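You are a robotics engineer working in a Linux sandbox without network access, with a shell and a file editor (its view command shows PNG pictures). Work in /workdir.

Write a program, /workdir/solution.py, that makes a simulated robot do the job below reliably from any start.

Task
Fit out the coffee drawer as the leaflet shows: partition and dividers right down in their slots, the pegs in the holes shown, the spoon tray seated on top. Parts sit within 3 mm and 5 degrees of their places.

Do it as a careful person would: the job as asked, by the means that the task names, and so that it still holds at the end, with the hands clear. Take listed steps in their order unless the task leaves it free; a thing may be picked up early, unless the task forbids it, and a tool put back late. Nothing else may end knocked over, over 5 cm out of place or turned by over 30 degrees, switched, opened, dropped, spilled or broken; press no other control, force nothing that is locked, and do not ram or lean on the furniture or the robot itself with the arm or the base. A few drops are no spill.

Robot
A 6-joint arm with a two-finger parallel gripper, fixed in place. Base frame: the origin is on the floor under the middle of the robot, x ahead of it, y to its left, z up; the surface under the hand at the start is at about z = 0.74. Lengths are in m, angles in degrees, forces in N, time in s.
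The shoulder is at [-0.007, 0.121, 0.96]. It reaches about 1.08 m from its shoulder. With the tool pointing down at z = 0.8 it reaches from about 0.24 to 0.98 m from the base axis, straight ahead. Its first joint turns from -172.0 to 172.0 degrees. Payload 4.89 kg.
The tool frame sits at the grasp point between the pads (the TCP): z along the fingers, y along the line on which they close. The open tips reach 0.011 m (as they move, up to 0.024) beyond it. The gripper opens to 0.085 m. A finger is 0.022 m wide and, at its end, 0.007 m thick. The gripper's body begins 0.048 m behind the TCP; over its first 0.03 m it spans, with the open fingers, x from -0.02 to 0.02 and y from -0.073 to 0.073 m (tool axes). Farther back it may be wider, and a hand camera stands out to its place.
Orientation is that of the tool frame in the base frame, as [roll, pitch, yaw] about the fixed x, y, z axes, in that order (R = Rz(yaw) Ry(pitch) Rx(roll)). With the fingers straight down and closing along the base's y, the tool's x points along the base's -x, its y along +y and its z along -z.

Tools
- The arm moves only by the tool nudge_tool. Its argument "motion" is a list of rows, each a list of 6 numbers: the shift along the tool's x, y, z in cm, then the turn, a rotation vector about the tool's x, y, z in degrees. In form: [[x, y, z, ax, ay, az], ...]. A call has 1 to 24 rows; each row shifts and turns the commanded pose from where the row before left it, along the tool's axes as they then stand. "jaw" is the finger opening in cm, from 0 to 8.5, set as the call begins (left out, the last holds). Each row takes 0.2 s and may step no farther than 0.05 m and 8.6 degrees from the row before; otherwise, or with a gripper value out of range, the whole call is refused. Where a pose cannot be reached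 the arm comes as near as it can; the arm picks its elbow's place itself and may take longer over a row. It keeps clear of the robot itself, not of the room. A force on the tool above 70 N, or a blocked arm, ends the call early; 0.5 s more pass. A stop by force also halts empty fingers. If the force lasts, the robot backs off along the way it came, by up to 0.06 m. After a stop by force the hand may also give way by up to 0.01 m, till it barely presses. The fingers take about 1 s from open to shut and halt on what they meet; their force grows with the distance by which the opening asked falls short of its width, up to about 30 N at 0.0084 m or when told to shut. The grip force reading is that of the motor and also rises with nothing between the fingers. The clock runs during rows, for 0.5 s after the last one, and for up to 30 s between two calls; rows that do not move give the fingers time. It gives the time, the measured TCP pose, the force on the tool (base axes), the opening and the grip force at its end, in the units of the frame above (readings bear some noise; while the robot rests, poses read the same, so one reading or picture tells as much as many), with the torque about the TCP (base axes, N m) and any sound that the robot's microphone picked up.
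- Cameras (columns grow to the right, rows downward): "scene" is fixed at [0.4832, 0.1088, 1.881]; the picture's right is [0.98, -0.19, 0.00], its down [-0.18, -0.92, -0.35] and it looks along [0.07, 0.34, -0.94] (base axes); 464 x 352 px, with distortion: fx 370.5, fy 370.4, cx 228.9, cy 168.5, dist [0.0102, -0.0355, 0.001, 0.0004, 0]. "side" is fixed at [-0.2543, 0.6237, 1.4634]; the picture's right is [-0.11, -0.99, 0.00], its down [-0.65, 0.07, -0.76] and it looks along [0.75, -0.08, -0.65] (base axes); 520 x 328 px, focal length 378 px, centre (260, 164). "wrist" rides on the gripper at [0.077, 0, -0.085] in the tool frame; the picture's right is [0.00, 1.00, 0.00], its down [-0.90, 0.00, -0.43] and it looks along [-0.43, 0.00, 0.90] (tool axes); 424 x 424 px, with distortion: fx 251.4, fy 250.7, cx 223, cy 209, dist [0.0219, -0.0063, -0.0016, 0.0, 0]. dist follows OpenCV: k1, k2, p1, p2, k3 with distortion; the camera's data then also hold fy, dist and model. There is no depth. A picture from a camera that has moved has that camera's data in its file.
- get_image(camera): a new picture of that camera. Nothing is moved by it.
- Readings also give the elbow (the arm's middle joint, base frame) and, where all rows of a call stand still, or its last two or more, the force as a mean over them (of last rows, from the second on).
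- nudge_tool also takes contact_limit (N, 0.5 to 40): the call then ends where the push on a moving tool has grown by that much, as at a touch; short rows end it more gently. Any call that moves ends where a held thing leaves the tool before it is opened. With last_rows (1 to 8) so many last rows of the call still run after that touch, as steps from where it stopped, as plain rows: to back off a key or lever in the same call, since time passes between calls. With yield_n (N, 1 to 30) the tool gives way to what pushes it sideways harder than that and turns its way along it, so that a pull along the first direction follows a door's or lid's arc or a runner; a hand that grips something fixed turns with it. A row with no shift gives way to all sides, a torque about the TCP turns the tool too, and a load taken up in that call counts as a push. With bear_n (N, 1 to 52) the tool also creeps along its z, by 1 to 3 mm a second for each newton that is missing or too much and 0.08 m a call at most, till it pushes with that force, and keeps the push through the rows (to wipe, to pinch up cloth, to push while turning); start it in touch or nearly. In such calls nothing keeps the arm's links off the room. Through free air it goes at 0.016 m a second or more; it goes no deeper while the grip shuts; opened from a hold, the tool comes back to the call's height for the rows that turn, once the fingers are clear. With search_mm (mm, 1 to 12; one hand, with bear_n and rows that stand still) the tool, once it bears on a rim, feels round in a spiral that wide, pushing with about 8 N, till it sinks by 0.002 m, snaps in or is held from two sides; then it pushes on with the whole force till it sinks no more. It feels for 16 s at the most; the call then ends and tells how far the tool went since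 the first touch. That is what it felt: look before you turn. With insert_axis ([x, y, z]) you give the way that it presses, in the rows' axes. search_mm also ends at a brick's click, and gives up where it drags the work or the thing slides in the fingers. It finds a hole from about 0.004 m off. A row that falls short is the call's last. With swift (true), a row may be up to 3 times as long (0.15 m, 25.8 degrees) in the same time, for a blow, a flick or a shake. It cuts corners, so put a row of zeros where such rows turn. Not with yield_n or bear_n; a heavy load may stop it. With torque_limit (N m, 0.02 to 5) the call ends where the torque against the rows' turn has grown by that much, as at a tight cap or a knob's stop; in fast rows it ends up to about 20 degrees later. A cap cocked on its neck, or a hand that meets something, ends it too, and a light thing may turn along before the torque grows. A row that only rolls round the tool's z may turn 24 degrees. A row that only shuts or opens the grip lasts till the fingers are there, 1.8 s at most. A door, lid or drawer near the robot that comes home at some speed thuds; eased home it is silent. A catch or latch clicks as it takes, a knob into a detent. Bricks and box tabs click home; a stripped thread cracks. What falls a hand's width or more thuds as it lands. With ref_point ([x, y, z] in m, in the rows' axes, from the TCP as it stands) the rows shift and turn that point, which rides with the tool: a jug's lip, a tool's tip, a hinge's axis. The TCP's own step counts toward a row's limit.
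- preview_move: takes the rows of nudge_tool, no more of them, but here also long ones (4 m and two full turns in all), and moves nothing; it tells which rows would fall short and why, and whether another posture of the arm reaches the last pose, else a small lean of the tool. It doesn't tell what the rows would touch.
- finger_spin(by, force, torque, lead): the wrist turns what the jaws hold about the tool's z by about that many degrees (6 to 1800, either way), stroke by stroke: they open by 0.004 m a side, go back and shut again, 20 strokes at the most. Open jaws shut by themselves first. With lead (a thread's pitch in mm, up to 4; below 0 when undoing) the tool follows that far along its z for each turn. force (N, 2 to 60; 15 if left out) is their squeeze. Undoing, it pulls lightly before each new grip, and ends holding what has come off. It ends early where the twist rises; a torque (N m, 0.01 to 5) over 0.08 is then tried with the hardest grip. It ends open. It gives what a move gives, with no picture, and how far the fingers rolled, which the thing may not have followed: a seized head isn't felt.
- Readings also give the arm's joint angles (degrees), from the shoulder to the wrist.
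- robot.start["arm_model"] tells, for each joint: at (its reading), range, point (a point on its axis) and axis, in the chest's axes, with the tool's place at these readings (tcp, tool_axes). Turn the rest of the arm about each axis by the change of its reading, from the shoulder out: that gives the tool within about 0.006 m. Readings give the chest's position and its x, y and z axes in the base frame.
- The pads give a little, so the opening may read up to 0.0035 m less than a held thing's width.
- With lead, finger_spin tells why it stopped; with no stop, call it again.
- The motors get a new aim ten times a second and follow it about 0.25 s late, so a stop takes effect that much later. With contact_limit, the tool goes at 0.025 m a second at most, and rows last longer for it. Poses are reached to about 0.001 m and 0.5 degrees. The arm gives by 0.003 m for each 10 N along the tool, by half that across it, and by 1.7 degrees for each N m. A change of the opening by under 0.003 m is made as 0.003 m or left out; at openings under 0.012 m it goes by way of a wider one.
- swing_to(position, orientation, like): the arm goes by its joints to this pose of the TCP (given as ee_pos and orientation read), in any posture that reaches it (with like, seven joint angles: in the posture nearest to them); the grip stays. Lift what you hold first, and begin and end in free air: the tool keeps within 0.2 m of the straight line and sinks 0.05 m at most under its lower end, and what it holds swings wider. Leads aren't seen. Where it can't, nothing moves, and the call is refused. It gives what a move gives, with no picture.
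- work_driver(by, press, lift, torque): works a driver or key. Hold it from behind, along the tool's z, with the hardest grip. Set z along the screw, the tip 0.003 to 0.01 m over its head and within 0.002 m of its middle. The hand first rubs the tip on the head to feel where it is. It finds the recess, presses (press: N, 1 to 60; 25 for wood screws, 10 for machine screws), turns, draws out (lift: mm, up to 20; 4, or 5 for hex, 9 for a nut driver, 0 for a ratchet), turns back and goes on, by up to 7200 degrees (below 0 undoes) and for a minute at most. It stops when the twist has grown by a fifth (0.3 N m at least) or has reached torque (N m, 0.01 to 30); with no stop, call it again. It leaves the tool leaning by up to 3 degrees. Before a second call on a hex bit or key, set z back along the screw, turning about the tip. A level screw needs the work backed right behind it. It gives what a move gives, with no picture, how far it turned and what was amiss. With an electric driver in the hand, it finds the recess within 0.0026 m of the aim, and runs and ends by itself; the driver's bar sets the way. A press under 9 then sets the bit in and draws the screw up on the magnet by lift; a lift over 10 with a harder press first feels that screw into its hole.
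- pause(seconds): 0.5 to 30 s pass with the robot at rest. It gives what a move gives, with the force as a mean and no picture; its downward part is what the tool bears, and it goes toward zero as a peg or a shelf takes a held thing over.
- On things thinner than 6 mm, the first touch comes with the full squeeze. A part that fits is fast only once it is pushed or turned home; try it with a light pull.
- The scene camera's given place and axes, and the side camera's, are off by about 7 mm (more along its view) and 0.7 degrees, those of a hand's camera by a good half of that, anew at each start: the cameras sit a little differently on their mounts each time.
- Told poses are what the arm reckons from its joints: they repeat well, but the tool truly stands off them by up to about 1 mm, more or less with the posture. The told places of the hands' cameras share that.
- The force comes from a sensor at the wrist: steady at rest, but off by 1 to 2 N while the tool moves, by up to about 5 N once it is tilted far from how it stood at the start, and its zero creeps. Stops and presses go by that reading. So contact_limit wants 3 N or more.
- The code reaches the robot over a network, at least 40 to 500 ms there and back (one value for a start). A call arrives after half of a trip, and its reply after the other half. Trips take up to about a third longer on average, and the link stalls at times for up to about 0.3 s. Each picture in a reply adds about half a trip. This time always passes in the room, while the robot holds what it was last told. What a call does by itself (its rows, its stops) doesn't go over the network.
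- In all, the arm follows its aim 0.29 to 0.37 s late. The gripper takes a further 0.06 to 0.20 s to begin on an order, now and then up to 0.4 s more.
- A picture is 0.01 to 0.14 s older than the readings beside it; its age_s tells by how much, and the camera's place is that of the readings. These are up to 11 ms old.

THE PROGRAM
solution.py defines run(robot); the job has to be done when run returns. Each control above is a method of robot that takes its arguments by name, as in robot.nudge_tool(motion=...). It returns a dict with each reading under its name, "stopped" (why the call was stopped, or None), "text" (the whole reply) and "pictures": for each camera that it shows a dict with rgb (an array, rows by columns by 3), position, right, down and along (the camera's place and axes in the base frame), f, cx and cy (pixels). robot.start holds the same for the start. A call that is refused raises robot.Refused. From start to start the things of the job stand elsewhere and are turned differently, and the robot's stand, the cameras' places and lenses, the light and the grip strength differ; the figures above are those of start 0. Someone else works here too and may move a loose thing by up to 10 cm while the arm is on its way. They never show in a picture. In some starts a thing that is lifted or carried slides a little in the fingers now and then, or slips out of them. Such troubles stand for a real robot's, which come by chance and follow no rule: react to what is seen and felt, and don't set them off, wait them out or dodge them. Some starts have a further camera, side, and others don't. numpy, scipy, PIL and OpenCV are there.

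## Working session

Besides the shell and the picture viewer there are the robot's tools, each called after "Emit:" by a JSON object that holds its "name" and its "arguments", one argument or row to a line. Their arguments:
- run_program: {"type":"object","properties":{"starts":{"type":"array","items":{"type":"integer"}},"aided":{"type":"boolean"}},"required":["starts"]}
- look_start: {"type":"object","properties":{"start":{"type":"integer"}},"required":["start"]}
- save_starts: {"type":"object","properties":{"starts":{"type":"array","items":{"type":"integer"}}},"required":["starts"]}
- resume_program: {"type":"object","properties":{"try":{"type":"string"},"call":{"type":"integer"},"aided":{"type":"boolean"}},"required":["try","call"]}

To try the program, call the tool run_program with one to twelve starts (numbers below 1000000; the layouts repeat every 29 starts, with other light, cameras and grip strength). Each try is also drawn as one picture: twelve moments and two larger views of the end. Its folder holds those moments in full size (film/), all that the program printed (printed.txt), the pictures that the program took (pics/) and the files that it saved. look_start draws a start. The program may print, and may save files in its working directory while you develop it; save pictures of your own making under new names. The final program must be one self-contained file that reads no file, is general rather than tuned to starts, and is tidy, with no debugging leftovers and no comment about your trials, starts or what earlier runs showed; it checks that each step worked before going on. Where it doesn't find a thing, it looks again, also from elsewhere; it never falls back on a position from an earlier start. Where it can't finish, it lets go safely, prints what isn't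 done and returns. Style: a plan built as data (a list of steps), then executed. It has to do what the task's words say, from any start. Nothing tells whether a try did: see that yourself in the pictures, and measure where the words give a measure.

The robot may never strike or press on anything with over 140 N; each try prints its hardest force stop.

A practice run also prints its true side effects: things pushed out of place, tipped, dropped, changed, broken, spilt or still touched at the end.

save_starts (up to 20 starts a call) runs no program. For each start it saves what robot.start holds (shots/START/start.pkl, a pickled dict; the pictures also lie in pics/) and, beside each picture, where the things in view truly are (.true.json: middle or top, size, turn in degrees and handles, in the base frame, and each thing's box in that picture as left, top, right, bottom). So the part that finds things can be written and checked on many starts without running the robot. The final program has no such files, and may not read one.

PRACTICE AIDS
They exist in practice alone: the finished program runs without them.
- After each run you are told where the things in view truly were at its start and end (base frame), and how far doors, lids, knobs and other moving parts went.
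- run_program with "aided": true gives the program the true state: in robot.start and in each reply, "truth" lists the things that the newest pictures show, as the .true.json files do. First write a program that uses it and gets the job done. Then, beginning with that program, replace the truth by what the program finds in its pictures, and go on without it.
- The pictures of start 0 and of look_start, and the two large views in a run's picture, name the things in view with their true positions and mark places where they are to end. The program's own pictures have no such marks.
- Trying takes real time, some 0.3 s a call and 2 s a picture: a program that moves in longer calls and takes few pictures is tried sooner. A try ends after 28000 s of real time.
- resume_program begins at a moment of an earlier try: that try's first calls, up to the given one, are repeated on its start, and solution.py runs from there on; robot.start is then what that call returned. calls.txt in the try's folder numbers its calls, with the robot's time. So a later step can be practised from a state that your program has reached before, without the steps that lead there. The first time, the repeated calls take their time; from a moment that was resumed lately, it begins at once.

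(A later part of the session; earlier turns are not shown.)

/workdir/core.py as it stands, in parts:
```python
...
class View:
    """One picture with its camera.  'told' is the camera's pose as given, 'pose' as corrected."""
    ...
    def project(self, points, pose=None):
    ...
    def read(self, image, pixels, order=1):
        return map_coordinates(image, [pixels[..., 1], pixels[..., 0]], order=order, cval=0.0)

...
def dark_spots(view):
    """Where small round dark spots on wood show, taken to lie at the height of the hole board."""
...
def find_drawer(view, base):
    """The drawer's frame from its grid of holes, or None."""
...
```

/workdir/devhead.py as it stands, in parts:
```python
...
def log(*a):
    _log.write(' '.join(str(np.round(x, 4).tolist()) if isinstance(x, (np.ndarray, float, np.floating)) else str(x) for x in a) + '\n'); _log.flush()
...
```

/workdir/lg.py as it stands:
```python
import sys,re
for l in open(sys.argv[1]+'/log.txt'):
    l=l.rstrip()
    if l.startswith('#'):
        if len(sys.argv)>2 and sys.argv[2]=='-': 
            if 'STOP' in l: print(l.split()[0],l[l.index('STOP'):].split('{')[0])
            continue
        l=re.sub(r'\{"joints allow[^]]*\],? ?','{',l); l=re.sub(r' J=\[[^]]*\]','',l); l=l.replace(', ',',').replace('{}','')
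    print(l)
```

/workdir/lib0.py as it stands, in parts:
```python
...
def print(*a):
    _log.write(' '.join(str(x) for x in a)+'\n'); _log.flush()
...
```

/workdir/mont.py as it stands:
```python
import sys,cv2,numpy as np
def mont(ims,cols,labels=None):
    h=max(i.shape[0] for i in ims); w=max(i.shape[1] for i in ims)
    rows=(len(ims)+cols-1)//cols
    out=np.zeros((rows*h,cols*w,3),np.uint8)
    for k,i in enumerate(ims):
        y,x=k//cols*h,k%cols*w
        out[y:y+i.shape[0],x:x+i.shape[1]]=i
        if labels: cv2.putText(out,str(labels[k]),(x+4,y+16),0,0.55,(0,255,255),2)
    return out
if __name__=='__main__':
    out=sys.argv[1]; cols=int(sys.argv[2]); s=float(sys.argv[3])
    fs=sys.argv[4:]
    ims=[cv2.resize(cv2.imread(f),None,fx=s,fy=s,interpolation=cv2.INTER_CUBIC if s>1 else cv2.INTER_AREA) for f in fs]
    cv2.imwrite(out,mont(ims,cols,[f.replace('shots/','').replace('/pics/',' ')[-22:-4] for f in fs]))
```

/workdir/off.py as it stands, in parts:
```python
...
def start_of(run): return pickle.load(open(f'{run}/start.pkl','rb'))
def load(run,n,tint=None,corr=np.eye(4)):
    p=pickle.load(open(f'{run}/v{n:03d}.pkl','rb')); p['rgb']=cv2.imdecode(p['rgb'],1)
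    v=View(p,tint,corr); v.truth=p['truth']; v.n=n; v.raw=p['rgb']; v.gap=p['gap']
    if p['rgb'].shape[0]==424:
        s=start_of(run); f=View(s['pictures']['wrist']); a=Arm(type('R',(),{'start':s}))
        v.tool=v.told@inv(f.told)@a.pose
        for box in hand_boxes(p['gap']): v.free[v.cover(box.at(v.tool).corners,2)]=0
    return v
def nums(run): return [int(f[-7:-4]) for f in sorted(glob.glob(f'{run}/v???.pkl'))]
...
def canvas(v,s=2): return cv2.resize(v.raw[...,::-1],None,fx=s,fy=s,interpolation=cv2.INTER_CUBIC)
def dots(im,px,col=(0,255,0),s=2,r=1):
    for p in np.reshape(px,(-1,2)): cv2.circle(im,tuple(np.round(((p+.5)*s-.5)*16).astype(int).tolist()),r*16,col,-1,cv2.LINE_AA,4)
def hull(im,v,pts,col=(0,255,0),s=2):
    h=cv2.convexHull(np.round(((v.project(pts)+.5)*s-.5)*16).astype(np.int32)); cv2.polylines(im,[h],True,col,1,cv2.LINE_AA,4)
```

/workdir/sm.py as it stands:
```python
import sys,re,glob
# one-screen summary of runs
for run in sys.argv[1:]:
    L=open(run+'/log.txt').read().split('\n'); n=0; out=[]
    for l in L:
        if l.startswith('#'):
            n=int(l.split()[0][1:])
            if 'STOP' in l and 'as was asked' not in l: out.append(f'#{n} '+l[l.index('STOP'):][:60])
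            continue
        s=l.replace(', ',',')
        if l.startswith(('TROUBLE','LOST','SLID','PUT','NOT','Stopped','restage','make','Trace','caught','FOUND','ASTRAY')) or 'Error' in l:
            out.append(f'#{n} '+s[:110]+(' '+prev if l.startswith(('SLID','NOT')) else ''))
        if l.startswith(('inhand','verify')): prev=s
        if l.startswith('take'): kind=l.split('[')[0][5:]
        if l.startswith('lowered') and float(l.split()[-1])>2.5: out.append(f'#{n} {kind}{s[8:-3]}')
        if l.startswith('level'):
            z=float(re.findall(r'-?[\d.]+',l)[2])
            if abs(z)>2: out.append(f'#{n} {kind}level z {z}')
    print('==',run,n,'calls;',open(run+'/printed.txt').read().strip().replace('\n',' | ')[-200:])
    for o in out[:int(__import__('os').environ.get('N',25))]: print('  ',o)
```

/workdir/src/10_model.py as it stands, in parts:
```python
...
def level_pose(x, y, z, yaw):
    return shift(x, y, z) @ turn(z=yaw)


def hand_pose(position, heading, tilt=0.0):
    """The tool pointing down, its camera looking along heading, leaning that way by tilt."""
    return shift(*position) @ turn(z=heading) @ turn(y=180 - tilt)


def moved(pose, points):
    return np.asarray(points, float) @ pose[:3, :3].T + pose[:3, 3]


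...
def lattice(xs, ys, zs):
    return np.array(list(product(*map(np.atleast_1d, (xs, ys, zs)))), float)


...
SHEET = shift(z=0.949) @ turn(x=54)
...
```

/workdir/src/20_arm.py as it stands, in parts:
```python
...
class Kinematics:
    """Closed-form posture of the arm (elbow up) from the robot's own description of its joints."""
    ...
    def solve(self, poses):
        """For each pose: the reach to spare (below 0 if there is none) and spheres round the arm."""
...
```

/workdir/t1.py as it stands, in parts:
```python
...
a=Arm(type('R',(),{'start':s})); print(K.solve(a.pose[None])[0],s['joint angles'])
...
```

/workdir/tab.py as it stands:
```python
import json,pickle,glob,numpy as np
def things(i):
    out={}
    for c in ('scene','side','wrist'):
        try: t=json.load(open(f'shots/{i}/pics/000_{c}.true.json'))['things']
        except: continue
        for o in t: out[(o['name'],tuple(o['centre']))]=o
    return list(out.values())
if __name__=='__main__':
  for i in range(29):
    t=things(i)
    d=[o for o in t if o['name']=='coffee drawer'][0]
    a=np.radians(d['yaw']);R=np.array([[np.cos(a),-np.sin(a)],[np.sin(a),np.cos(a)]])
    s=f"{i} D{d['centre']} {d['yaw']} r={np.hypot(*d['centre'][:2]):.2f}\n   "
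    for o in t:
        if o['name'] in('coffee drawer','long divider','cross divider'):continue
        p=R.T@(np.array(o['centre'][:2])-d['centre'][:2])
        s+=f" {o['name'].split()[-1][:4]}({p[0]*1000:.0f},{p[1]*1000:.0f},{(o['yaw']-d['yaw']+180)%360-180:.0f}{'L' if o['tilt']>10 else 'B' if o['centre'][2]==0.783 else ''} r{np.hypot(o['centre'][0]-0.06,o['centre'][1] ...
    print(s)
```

```bash
cd /workdir && N=40 python3 sm.py runs/019_start0 runs/019_start6 runs/019_start4 runs/019_start5; python3 lg.py runs/019_start10 | cut -c1-200; ls runs/019_start10
```

```text
== runs/019_start0 393 calls; Stopped: a peg is not to be found | Not done: front right peg, spoon tray
   #98 long divider [0.0,0.0] 3.2
   #102 long divider level z 5.2
   #174 NOT SEATED verify back cross divider [-2.5,2.0,-1.0] [-0.81,0.0,0.12] 0.9656 449
   #186 cross divider level z 4.5
   #189 SLID inhand [-1.4,0.2,0.0] [-0.0,-0.0,0.43] 0.84 147
   #217 peg [0.0,0.0] 10.3
   #220 peg [2.0,0.0] 10.2
   #224 peg [-2.0,0.0] 7.6
   #228 peg [4.0,0.0] 10.2
   #232 peg [-4.0,0.0] 10.2
   #236 peg [0.0,1.8] 10.2
   #240 peg [0.0,-1.8] 8.4
   #244 peg [2.0,1.8] 10.3
   #248 peg [2.0,-1.8] 10.2
   #252 peg [-2.0,1.8] 10.1
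   #273 peg [0.0,0.0] 1
   #276 peg [2.0,0.0] 1
   #299 peg [0.0,0.0] 10.4
   #302 peg [2.0,0.0] 10.3
   #317 TROUBLE front right peg the peg is not where it was
   #334 STOP stopped in row 3: the held thing left the tool; the com
   #334 TROUBLE front right peg stopped in row 3: the held thing left the tool; the commanded pose is now the measured
   #335 LOST peg [46.8,-49.8,840.1] [0.57,-0.96,135.56]
   #340 NOT SEATED verify front right peg [0.0,0.0,0.0] [0.0,0.0,0.0] 0.0 0
   #392 Stopped: a peg is not to be found
== runs/019_start6 438 calls; The drawer is fitted out.
   #249 TROUBLE front right peg the fingers missed the peg
   #276 TROUBLE front right peg the fingers missed the peg
   #303 TROUBLE front right peg the fingers missed the peg
   #330 TROUBLE front right peg the fingers missed the peg
   #357 TROUBLE front right peg the fingers missed the peg
   #390 peg [0.0,0.0] 10.3
   #393 peg [2.0,0.0] 10.2
   #396 peg [-2.0,0.0] 10.1
   #399 peg [4.0,0.0] 9.9
   #402 peg [-4.0,0.0] 9.7
   #405 peg [0.0,1.8] 10.0
== runs/019_start4 332 calls; The drawer is fitted out.
   #127 cross divider [0.0,0.0] 23.3
   #218 peg [0.0,0.0] 8.
   #221 peg [2.0,0.0] 10.
   #273 TROUBLE front right peg the fingers missed the peg
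   #293 peg [0.0,0.0] 
   #296 peg [2.0,0.0] 1
   #321 spoon tray [0.0,0.0] 4.
== runs/019_start5 229 calls; Stopped: a cross divider is not to be found | Not done: front cross divider, back left peg, back right peg, front left peg, front right peg, spoon tray
   #72 long divider [0.0,0.0] 5
   #83 long divider [0.0,0.0] 6
   #211 NOT SEATED verify front cross divider [-2.2,1.5,-1.0] [0.05,0.28,-0.17] 0.9688 466
   #215 NOT SEATED verify front cross divider [-2.8,1.4,-0.8] [-0.16,0.19,-0.19] 0.9729 467
   #228 Stopped: a cross divider is not to be found
#1 nudge rows=11  t=3.1 p=[0.5404,0.0062,1.03] o=[-179.9,-0.1,-179.4] F=[0.2,0.1,-0.1] M=[-0.02,0.04,-0.02] gap=0.0851 g=0.0  
#2 image scene
#3 nudge rows=24  t=7.3 p=[0.2523,0.2869,1.0305] o=[-179.9,0.0,-126.0] F=[0.0,-0.2,0.0] M=[0.05,-0.01,-0.03] gap=0.0851 g=0.0  {'out of reach,approached as far as the arm can': "row 15 (row 15: the ar
#4 nudge rows=3  t=8.4 p=[0.2523,0.2888,1.0306] o=[180.0,0.0,-126.0] F=[0.4,-0.1,-0.1] M=[0.03,0.06,-0.02] gap=0.0851 g=0.1  {'out of reach,approached as far as the arm can': "row 1 (row 1: the arm wo
#5 image scene
#6 nudge rows=7  t=11.1 p=[0.3722,0.2418,1.03] o=[179.8,19.9,-150.9] F=[-0.6,0.9,-0.4] M=[-0.07,-0.08,-0.04] gap=0.0851 g=0.0  
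#7 image wrist
#8 nudge rows=5  t=13.3 p=[0.4362,0.1748,1.0302] o=[180.0,19.9,-170.7] F=[-0.6,1.3,-1.4] M=[-0.13,-0.14,-0.07] gap=0.0851 g=0.1  
#9 image wrist
#10 nudge rows=5  t=15.5 p=[0.4615,0.0723,1.0294] o=[-179.9,19.9,169.1] F=[-0.8,0.9,-1.4] M=[-0.11,-0.19,-0.03] gap=0.0851 g=0.2  
#11 image wrist
#12 nudge rows=6  t=18.0 p=[0.4447,-0.0469,1.0296] o=[179.9,19.7,149.2] F=[-0.5,1.1,-2.0] M=[-0.17,-0.16,-0.03] gap=0.0851 g=0.1  
#13 image wrist
#14 nudge rows=24  t=24.1 p=[0.4066,0.504,1.0303] o=[-179.9,-0.2,-139.5] F=[-0.2,-0.2,-0.1] M=[0.02,-0.04,-0.02] gap=0.0851 g=0.0  
#15 nudge rows=10  t=26.9 p=[0.3987,0.5702,1.0307] o=[179.8,19.8,-130.8] F=[-0.2,-0.1,0.8] M=[0.03,0.02,0.0] gap=0.0851 g=0.2  
#16 image wrist
Stopped: the drawer is not to be seen
#17 nudge rows=8  t=29.9 p=[0.4084,0.4352,1.0296] o=[180.0,0.1,-157.2] F=[-0.1,0.2,-0.3] M=[-0.02,-0.01,-0.01] gap=0.0851 g=0.1  
calls.txt
film
film.png
log.txt
pics
printed.txt
solution.py
start.pkl
v002.pkl
v005.pkl
v007.pkl
v009.pkl
v011.pkl
v013.pkl
v016.pkl
```

```bash
cd /workdir && cat > a1.py <<'E'
from off import *
run='runs/019_start10'
s=start_of(run)
ims=[s['pictures']['scene']['rgb'][...,::-1].copy()]+[load(run,n).raw[...,::-1].copy() for n in nums(run)]
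cv2.imwrite('v/a.png',mont(ims,4))
print(s['arm_model']['point'][0],s['chest position'],s['chest axes'],s['ee_pos'],s['joint angles'])
for t in s['truth']: print(t.get('name'),t.get('centre'),t.get('yaw'))
k=Kinematics(s); print(k.base,k.offset)
E
python3 a1.py; grep -n "out of reach" runs/019*/log.txt | cut -c1-700 | head
```

```text
[0.06, 0.0, 0.0] [-0.0, 0.0001, 0.96] [[1.0, 0.0, 0.0], [0.0, 1.0, 0.0], [0.0, 0.0, 1.0]] [0.4756, 0.262, 1.0669] [16.4, -1.6, 0.0, 102.8, 101.1, 89.9, 16.8]
coffee drawer [0.584, 0.493, 0.793] -37.0
drawer partition [0.318, 0.602, 0.781] 57.0
long divider [0.287, 0.621, 0.771] 57.0
long divider [0.257, 0.641, 0.771] 57.0
cross divider [0.227, 0.661, 0.771] 57.0
cross divider [0.197, 0.68, 0.771] 57.0
cross divider [0.167, 0.7, 0.771] 57.0
saucer peg [0.658, 0.133, 0.774] -23.0
saucer peg [0.8, 0.311, 0.783] -35.0
saucer peg [0.831, 0.355, 0.783] -35.0
saucer peg [0.918, 0.445, 0.774] 22.0
spoon tray [0.836, 0.124, 0.754] -124.0
[6.0e-02 1.0e-04 9.6e-01] 0.13400183191811393
runs/019_start10/log.txt:3:#3 nudge rows=24  t=7.3 p=[0.2523, 0.2869, 1.0305] o=[-179.9, 0.0, -126.0] F=[0.0, -0.2, 0.0] M=[0.05, -0.01, -0.03] gap=0.0851 g=0.0 J=[33.4, -22.9, 0.0, 124.5, 101.6, 90.2, -20.6]  {'out of reach, approached as far as the arm can': "row 15 (row 15: the arm would meet the robot's body; short by 0.016 m and 2.0 degrees)", "joints allow a turn about the tool's z of": [190.0, -150.0]}
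runs/019_start10/log.txt:4:#4 nudge rows=3  t=8.4 p=[0.2523, 0.2888, 1.0306] o=[180.0, 0.0, -126.0] F=[0.4, -0.1, -0.1] M=[0.03, 0.06, -0.02] gap=0.0851 g=0.1 J=[33.7, -22.6, 0.0, 124.4, 101.7, 90.0, -20.3]  {'out of reach, approached as far as the arm can': "row 1 (row 1: the arm would meet the robot's body; short by 0.006 m and 1.0 degrees)", "joints allow a turn about the tool's z of": [190.0, -150.0]}
```

View /workdir/v/a.png

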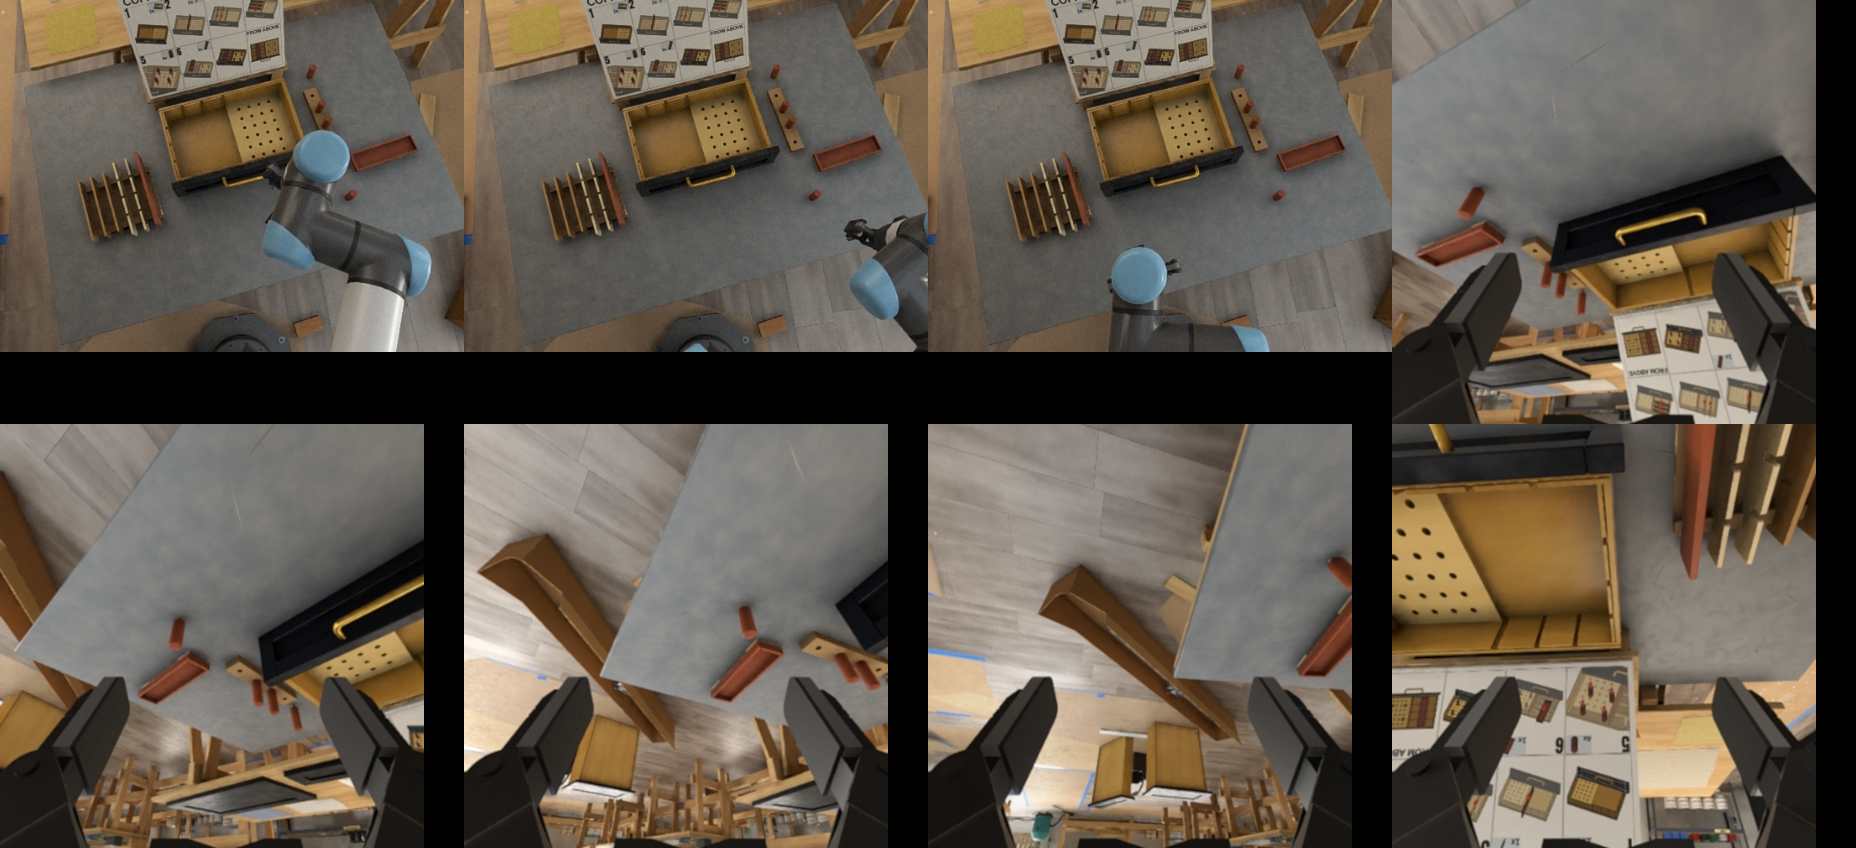

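```bash
cd /workdir && cat t1.py; cat > a2.py <<'E'
from off import *
run='runs/019_start10'
s=start_of(run); k=Kinematics(s)
v=load(run,2)
sp=dark_spots(v); print(len(sp), v.tint)
im=canvas(v,4); dots(im,v.project(sp),s=4,r=2)
cv2.imwrite('v/a.png',im[200:900,500:1500])
print(find_drawer(v,k.base))
P=hand_pose((0.2523,0.2869,1.03),54)
print(k.solve(P[None])[0])
E
python3 a2.py
```

```text
from core import *
import pickle,time,glob
from tab import things
for i in range(29):
    s=pickle.load(open(f'shots/{i}/start.pkl','rb')); K=Kinematics(s)
    d=[o for o in things(i) if o['name']=='coffee drawer'][0]; D=level_pose(*d['centre'][:2],0,d['yaw'])@shift(0.0927,0.027)
    t=time.time(); v=View(s['pictures']['scene']); f=find_drawer(v,K.base)
    print(i,len(dark_spots(v)),None if f is None else ((inv(D)@f)[:2,3].round(3).tolist(),round(yaw_of(inv(D)@f),1)),round(time.time()-t,2),end=' | ')
print(vars(K))
a=Arm(type('R',(),{'start':s})); print(K.solve(a.pose[None])[0],s['joint angles'])
P=[pickle.load(open(f,'rb'))['pictures']['wrist'] for f in sorted(glob.glob('runs/005_start22/v??.pkl'))]
tint=View(P[0]).tint; V=[View(p,tint) for p in P]
Ds=[find_drawer(v,K.base) for v in V]; print([k for k,d in enumerate(Ds) if d is not None])
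for sel in ([0,1,2,3,6,7,8,9,10,11,12,22],[0,3,8],[1,3,8,9],[0,1,3,8,9,6],[0,2,7,6]):
    sel=[k for k in sel if Ds[k] is not None]
    t=time.time(); m,D,e=calibrate([V[k] for k in sel],[Ds[k] for k in sel]); print(sel,(m[:3,3]*1000).round(2),turn_of(m).round(2),D[:3,3].round(4),yaw_of(D).round(2),e.round(2),round(time.time()-t,1))
45 [1.02525   1.        0.9532046]
None
[0.01828151]
```

View /workdir/v/a.png

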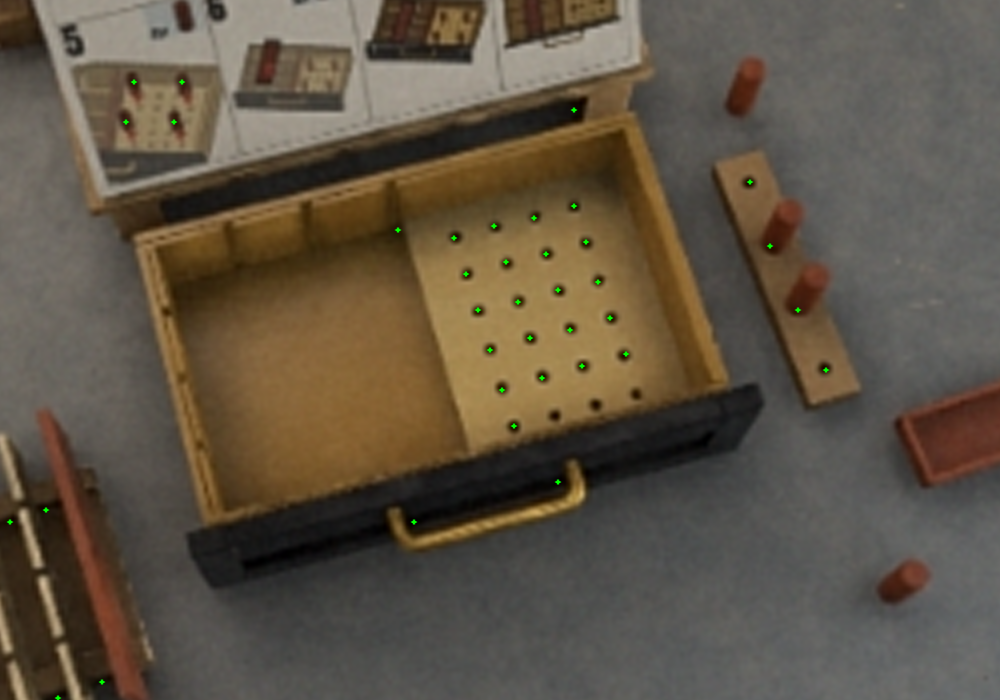

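```bash
cd /workdir && python3 lg.py runs/019_start6 | awk '/^#243 /,/^#280 /' | cut -c1-230 | grep -v "^#2[56][0-9] "; python3 lg.py runs/019_start6 - | grep -E "^(loose|leaflet|cal|take peg)"; python3 lg.py runs/019_start6 | awk '/^#355 /,/^#392 /' | grep -v "^#3[67][0-9] " | cut -c1-230
```

```text
#243 image wrist
track [-0.2, -0.1, 0.0] [0.0, 0.0, 0.05] 0.9105 580
verify front left peg [-0.3, 0.1, -1.9] [-0.72, -0.27, -0.0] 0.649 98
take peg [-0.0, 0.0, 33.2] [0.0, 180.0, 0.0] 0.044 5.1809
#244 nudge rows=1 {'jaw': 4.4} t=494.5 p=[0.617,-0.1293,0.9678] o=[-179.8,22.5,-146.9] F=[0.3,0.3,-0.2] M=[-0.02,0.07,-0.01] gap=0.0443 g=0.1  {'mean force': [0.2,0.17,-0.38],"joints allow a turn about the tool's z of": [240.0,-10
#245 nudge rows=17  t=498.8 p=[0.9098,-0.2762,0.8609] o=[-179.6,0.3,-96.8] F=[-0.4,-0.5,0.2] M=[0.07,-0.05,0.01] gap=0.0443 g=0.1  
#246 image wrist
seen peg [0.5, 0.6, 0.0] [0.0, 0.0, -0.0] 0.8571 90
#247 nudge rows=13 {'contact_limit': 6} t=500.9 p=[0.9105,-0.2774,0.8423] o=[-179.2,0.6,-96.6] F=[-0.1,-0.8,-0.2] M=[0.14,-0.01,0.0] gap=0.0443 g=0.1 STOP stopped in row 7: the force on the tool changed by as much as was asked; th
#248 nudge rows=1 {'jaw': 4.4} t=501.9 p=[0.9106,-0.2772,0.8424] o=[-179.6,0.3,-96.7] F=[-0.2,-0.6,-0.5] M=[0.08,-0.04,0.0] gap=0.0443 g=0.1  {'mean force': [-0.2,-0.6,-0.13],"joints allow a turn about the tool's z of": [280.0,-60
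#249 nudge rows=3  t=503.2 p=[0.9106,-0.2773,0.8606] o=[-179.6,0.3,-96.7] F=[-0.3,-0.3,-0.5] M=[0.06,-0.03,-0.01] gap=0.0443 g=0.1  
TROUBLE front right peg the fingers missed the peg
loose peg block [183.6, -25.3, 750.0] [0.0, 0.0, 90.16]
loose spoon tray [372.9, 63.2, 758.0] [0.0, 0.0, 160.28]
loose peg block [182.4, -25.3, 750.0] [0.0, 0.0, 90.07]
loose spoon tray [371.9, 63.5, 758.0] [0.0, 0.0, 160.05]
#270 image wrist
loose peg block [183.2, -25.4, 750.0] [0.0, 0.0, 90.11]
loose spoon tray [372.4, 63.1, 758.0] [0.0, 0.0, 160.15]
loose peg [155.2, 188.0, 780.0] [0.0, 0.0, 81.84]
take peg [-0.0, 0.0, 33.2] [0.0, 180.0, 0.0] 0.044 4.6159
#271 nudge rows=1 {'jaw': 4.4} t=552.7 p=[0.8461,-0.4367,0.9959] o=[179.9,12.7,-167.2] F=[0.0,0.3,-0.4] M=[-0.02,0.02,-0.02] gap=0.0443 g=0.1  {'mean force': [-0.15,0.19,-0.5],"joints allow a turn about the tool's z of": [220.0,-1
#272 nudge rows=16  t=556.8 p=[0.9098,-0.2764,0.862] o=[-179.5,0.5,-89.8] F=[-0.8,-1.0,0.2] M=[0.14,-0.11,0.01] gap=0.0443 g=0.0  
#273 image wrist
seen peg [0.3, -0.6, 0.0] [0.0, 0.0, 0.0] 0.8762 92
#274 nudge rows=13 {'contact_limit': 6} t=559.6 p=[0.9108,-0.2774,0.8259] o=[-179.4,0.6,-89.8] F=[-0.6,-0.9,-0.5] M=[0.13,-0.1,0.01] gap=0.0443 g=0.1 STOP stopped in row 10: the force on the tool changed by as much as was asked; t
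#275 nudge rows=1 {'jaw': 4.4} t=560.6 p=[0.9108,-0.2774,0.8261] o=[-179.5,0.5,-89.8] F=[-0.3,-0.6,-0.2] M=[0.1,-0.04,0.01] gap=0.0443 g=0.0  {'mean force': [-0.35,-0.66,-0.21],"joints allow a turn about the tool's z of": [290.0,-
#276 nudge rows=3  t=562.0 p=[0.9096,-0.2778,0.8607] o=[-179.5,0.5,-89.8] F=[0.0,-0.8,-0.3] M=[0.13,0.0,-0.01] gap=0.0443 g=0.1  
TROUBLE front right peg the fingers missed the peg
#277 nudge rows=3  t=563.3 p=[0.9097,-0.2777,0.8607] o=[-179.5,0.5,-89.8] F=[0.2,-0.6,-0.3] M=[0.1,0.03,-0.01] gap=0.0443 g=0.1  {'mean force': [-0.03,-0.55,-0.24],"joints allow a turn about the tool's z of": [290.0,-50.0]}
#278 nudge rows=24  t=569.0 p=[0.8769,-0.2314,1.008] o=[-177.1,10.7,129.6] F=[0.1,-0.8,-0.2] M=[0.12,0.0,-0.01] gap=0.0443 g=0.1  
#279 nudge rows=14  t=572.6 p=[0.9069,-0.2295,0.9965] o=[179.7,11.6,92.2] F=[-0.6,-0.7,0.7] M=[0.14,-0.09,0.0] gap=0.0443 g=0.0  
#280 image wrist
leaflet [-70.0, 260.0, 0.0] [0.0, 0.0, -6.0] 0.4743
cal 7 [-2.5, -2.1, -0.2] [0.27, 0.14, -0.41] [701.2, -150.6, 0.1] [-0.0, -0.0, -81.84] 0.1478
loose peg block [183.1, -25.3, 750.0] [0.0, 0.0, 90.05]
loose spoon tray [372.3, 63.0, 758.0] [0.0, 0.0, 160.11]
loose peg [158.0, 141.9, 780.0] [0.0, 0.0, -0.0]
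loose peg [241.9, -93.4, 780.0] [0.0, 0.0, -0.0]
loose peg [155.1, 187.7, 780.0] [0.0, 0.0, -0.0]
loose peg [183.2, -106.5, 789.0] [0.0, 0.0, -0.0]
take peg [-0.0, 0.0, 24.2] [0.0, 180.0, 0.0] 0.044 7.8967
take peg [-0.0, 0.0, 24.2] [0.0, 180.0, 0.0] 0.044 7.8613
take peg [-0.0, 0.0, 24.2] [0.0, 180.0, 0.0] 0.044 6.3775
take peg [-0.0, 0.0, 33.2] [0.0, 180.0, 0.0] 0.044 5.1809
loose peg block [183.6, -25.3, 750.0] [0.0, 0.0, 90.16]
loose spoon tray [372.9, 63.2, 758.0] [0.0, 0.0, 160.28]
loose peg block [182.4, -25.3, 750.0] [0.0, 0.0, 90.07]
loose spoon tray [371.9, 63.5, 758.0] [0.0, 0.0, 160.05]
loose peg block [183.2, -25.4, 750.0] [0.0, 0.0, 90.11]
loose spoon tray [372.4, 63.1, 758.0] [0.0, 0.0, 160.15]
loose peg [155.2, 188.0, 780.0] [0.0, 0.0, 81.84]
take peg [-0.0, 0.0, 33.2] [0.0, 180.0, 0.0] 0.044 4.6159
loose peg block [183.6, -25.2, 750.0] [0.0, 0.0, 90.14]
loose spoon tray [373.2, 63.0, 758.0] [0.0, 0.0, 160.13]
loose peg block [182.4, -25.3, 750.0] [0.0, 0.0, 90.03]
loose spoon tray [371.9, 63.6, 758.0] [0.0, 0.0, 160.17]
loose peg block [183.2, -25.5, 750.0] [0.0, 0.0, 90.16]
loose spoon tray [372.2, 63.1, 758.0] [0.0, 0.0, 160.16]
loose peg [155.2, 188.1, 780.0] [0.0, 0.0, 81.84]
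take peg [-0.0, 0.0, 33.2] [0.0, 180.0, 0.0] 0.044 4.5918
loose peg block [183.5, -25.1, 750.0] [0.0, 0.0, 90.26]
loose spoon tray [373.0, 63.1, 758.0] [0.0, 0.0, 160.18]
loose peg block [182.5, -25.2, 750.0] [0.0, 0.0, 90.11]
loose spoon tray [371.9, 63.5, 758.0] [0.0, 0.0, 160.12]
loose peg block [183.2, -25.5, 750.0] [0.0, 0.0, 90.2]
loose spoon tray [372.3, 63.0, 758.0] [0.0, 0.0, 160.18]
loose peg [155.2, 187.7, 780.0] [0.0, 0.0, 81.84]
take peg [-0.0, 0.0, 33.2] [0.0, 180.0, 0.0] 0.044 4.6786
loose peg block [183.6, -25.2, 750.0] [0.0, 0.0, 90.27]
loose spoon tray [372.7, 62.9, 758.0] [0.0, 0.0, 160.04]
loose peg block [182.6, -25.3, 750.0] [0.0, 0.0, 90.06]
loose spoon tray [372.0, 63.4, 758.0] [0.0, 0.0, 160.11]
loose peg block [183.3, -25.3, 750.0] [0.0, 0.0, 90.25]
loose spoon tray [372.3, 63.2, 758.0] [0.0, 0.0, 160.17]
loose peg [155.2, 188.2, 780.0] [0.0, 0.0, 81.84]
take peg [-0.0, 0.0, 24.2] [0.0, 180.0, 0.0] 0.044 4.5725
loose peg block [183.8, -25.4, 750.0] [0.0, 0.0, 90.34]
loose spoon tray [373.0, 62.8, 758.0] [0.0, 0.0, 160.21]
loose peg block [182.5, -25.4, 750.0] [0.0, 0.0, 90.01]
loose spoon tray [372.0, 63.6, 758.0] [0.0, 0.0, 160.11]
loose peg block [183.3, -25.5, 750.0] [0.0, 0.0, 90.23]
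loose spoon tray [372.4, 63.0, 758.0] [0.0, 0.0, 160.14]
loose peg [155.1, 187.8, 780.0] [0.0, 0.0, 81.84]
take peg [-0.0, 0.0, 33.2] [0.0, 180.0, 0.0] 0.044 4.6302
#355 nudge rows=13 {'contact_limit': 6} t=735.6 p=[0.9098,-0.2751,0.8102] o=[-178.8,1.3,-89.5] F=[-0.7,-0.8,-0.3] M=[0.11,-0.09,0.0] gap=0.0443 g=0.0 STOP stopped in row 12: the force on the tool changed by as much as was asked; t
#356 nudge rows=1 {'jaw': 4.4} t=736.6 p=[0.9098,-0.2751,0.8104] o=[-178.8,1.3,-89.5] F=[-0.6,-0.9,-0.3] M=[0.13,-0.08,-0.01] gap=0.0443 g=0.1  {'mean force': [-0.55,-0.67,-0.39],"joints allow a turn about the tool's z of": [290.0
#357 nudge rows=3  t=738.0 p=[0.9089,-0.2772,0.8515] o=[-178.8,1.2,-89.5] F=[-0.3,-0.9,-1.0] M=[0.13,-0.04,0.0] gap=0.0443 g=0.1  
TROUBLE front right peg the fingers missed the peg
#358 nudge rows=3  t=739.4 p=[0.9089,-0.2771,0.8514] o=[-178.8,1.3,-89.5] F=[-0.5,-0.8,-0.7] M=[0.12,-0.07,-0.01] gap=0.0443 g=0.0  {'mean force': [-0.43,-0.71,-0.64],"joints allow a turn about the tool's z of": [290.0,-50.0]}
#359 nudge rows=24  t=745.1 p=[0.9053,-0.2404,0.9666] o=[-178.1,10.6,129.5] F=[0.0,-0.6,-0.4] M=[0.1,-0.01,0.0] gap=0.0443 g=0.0  
loose peg block [183.8, -25.4, 750.0] [0.0, 0.0, 90.34]
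loose spoon tray [373.0, 62.8, 758.0] [0.0, 0.0, 160.21]
loose peg block [182.5, -25.4, 750.0] [0.0, 0.0, 90.01]
loose spoon tray [372.0, 63.6, 758.0] [0.0, 0.0, 160.11]
loose peg block [183.3, -25.5, 750.0] [0.0, 0.0, 90.23]
loose spoon tray [372.4, 63.0, 758.0] [0.0, 0.0, 160.14]
loose peg [155.1, 187.8, 780.0] [0.0, 0.0, 81.84]
take peg [-0.0, 0.0, 33.2] [0.0, 180.0, 0.0] 0.044 4.6302
#380 nudge rows=16  t=790.9 p=[0.9108,-0.274,0.8654] o=[-178.9,1.4,-89.6] F=[-0.5,-1.0,0.2] M=[0.15,-0.06,0.01] gap=0.0443 g=0.1  
#381 image wrist
seen peg [0.3, -0.5, 0.0] [0.0, 0.0, 0.0] 0.8252 85
#382 nudge rows=13 {'contact_limit': 6} t=794.4 p=[0.9118,-0.2746,0.8167] o=[-178.9,1.4,-89.6] F=[-0.6,-0.6,0.3] M=[0.09,-0.09,0.02] gap=0.0443 g=0.1  {'mean force': [-0.63,-0.42,0.15],"joints allow a turn about the tool's z of": 
#383 nudge rows=1 {'jaw': 0.0} t=795.8 p=[0.9118,-0.2749,0.8166] o=[-178.9,1.4,-89.6] F=[-0.4,0.1,0.5] M=[0.0,-0.05,-0.01] gap=0.0212 g=20.5  {'mean force': [-0.57,-0.38,0.37],"joints allow a turn about the tool's z of": [290.0,-5
#384 nudge rows=3  t=797.2 p=[0.9114,-0.2756,0.8464] o=[-178.9,1.4,-89.6] F=[-0.3,-0.1,-0.4] M=[0.03,-0.04,-0.01] gap=0.0212 g=20.6  
#385 nudge rows=24  t=803.1 p=[0.6716,-0.2109,0.9515] o=[178.3,1.6,149.0] F=[-0.4,-0.4,-0.4] M=[0.06,-0.06,0.0] gap=0.0212 g=20.3  
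#386 nudge rows=7  t=805.3 p=[0.6641,-0.2068,0.875] o=[178.3,1.7,143.5] F=[-0.3,-0.1,0.1] M=[0.03,-0.04,0.01] gap=0.0212 g=20.8  
#387 image wrist
inhand [-0.2, -0.6, 0.7] [0.0, -1.8, -0.02] 0.8 68
rim ('[-0.3, 0.2, 0.0] [0.0, 0.0, 0.08]', 0.1, 43)
#388 nudge rows=5  t=807.4 p=[0.6637,-0.2063,0.8498] o=[178.3,1.7,143.5] F=[-0.1,-0.8,0.0] M=[0.11,-0.02,0.01] gap=0.0212 g=20.5  
#389 nudge rows=3  t=808.8 p=[0.6637,-0.2063,0.8497] o=[178.3,1.7,143.5] F=[-0.4,-1.0,0.0] M=[0.14,-0.06,0.01] gap=0.0212 g=20.9  {'mean force': [-0.26,-0.82,0.2],"joints allow a turn about the tool's z of": [170.0,-180.0]}
#390 nudge rows=7 {'contact_limit': 7} t=810.5 p=[0.6645,-0.206,0.8404] o=[178.3,1.7,143.5] F=[-0.5,-0.5,1.3] M=[0.01,-0.1,0.01] gap=0.0212 g=21.1 STOP stopped in row 6: the force on the tool changed by as much as was asked; the c
  stage 0.006 False 10.3 [1.9, -0.5, -8.3] [0.08, -0.11, -0.0]
lowered [0.0, 0.0] 10.3461
#391 nudge rows=3  t=812.0 p=[0.6645,-0.2058,0.8451] o=[178.3,1.7,143.5] F=[-0.2,-0.6,-0.4] M=[0.1,-0.03,-0.01] gap=0.0212 g=20.8  
#392 nudge rows=3  t=813.4 p=[0.6664,-0.2072,0.8452] o=[178.3,1.7,143.5] F=[-0.5,-0.5,-0.2] M=[0.09,-0.06,0.0] gap=0.0212 g=20.7  
```

```bash
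cd /workdir && grep -h "^leaflet" runs/019*/log.txt; cat > a3.py <<'E'
from off import *
import re
ims=[]
for run in sorted(glob.glob('runs/019*')):
    L=open(run+'/log.txt').read().split('\n')
    n=None; lf=None
    for l in L:
        if l.endswith('image wrist') and lf is None: n=int(l.split()[0][1:])
        if l.startswith('leaflet') and lf is None: lf=[float(x) for x in re.findall(r'-?[\d.]+',l)]
    if lf is None: continue
    v=load(run,n); s=start_of(run); k=Kinematics(s)
    D=find_drawer(View(s['pictures']['scene']),k.base)
    if D is None: continue
    T=D@level_pose(lf[0]/1000,lf[1]/1000,0,lf[5])
    im=canvas(v,1); hull(im,v,moved(T@SHEET,lattice((-.21,.21),(-.164,.164),0)),s=1)
    ims.append(im)
    sc=View(s['pictures']['scene']); sc.raw=s['pictures']['scene']['rgb']; im=canvas(sc,1); hull(im,sc,moved(T@SHEET,lattice((-.21,.21),(-.164,.164),0)),s=1); ims.append(im)
cv2.imwrite('v/a.png',mont(ims,4))
E
python3 a3.py
```

```text
leaflet [-142.0, 276.0, 0.0] [0.0, 0.0, 8.0] 0.7893
leaflet [-98.0, 264.0, 0.0] [0.0, 0.0, -0.0] 0.6546
leaflet [-114.0, 304.0, 0.0] [0.0, 0.0, 10.0] 0.6309
leaflet [-114.0, 280.0, 0.0] [0.0, 0.0, 4.0] 0.6153
leaflet [-82.0, 256.0, 0.0] [0.0, 0.0, 2.0] 0.6378
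leaflet [-70.0, 260.0, 0.0] [0.0, 0.0, -6.0] 0.4743
leaflet [-106.0, 252.0, 0.0] [0.0, 0.0, 10.0] 0.6075
leaflet [-102.0, 240.0, 0.0] [0.0, 0.0, -2.0] 0.5519
leaflet [-94.0, 284.0, 0.0] [0.0, 0.0, 2.0] 0.6322
```

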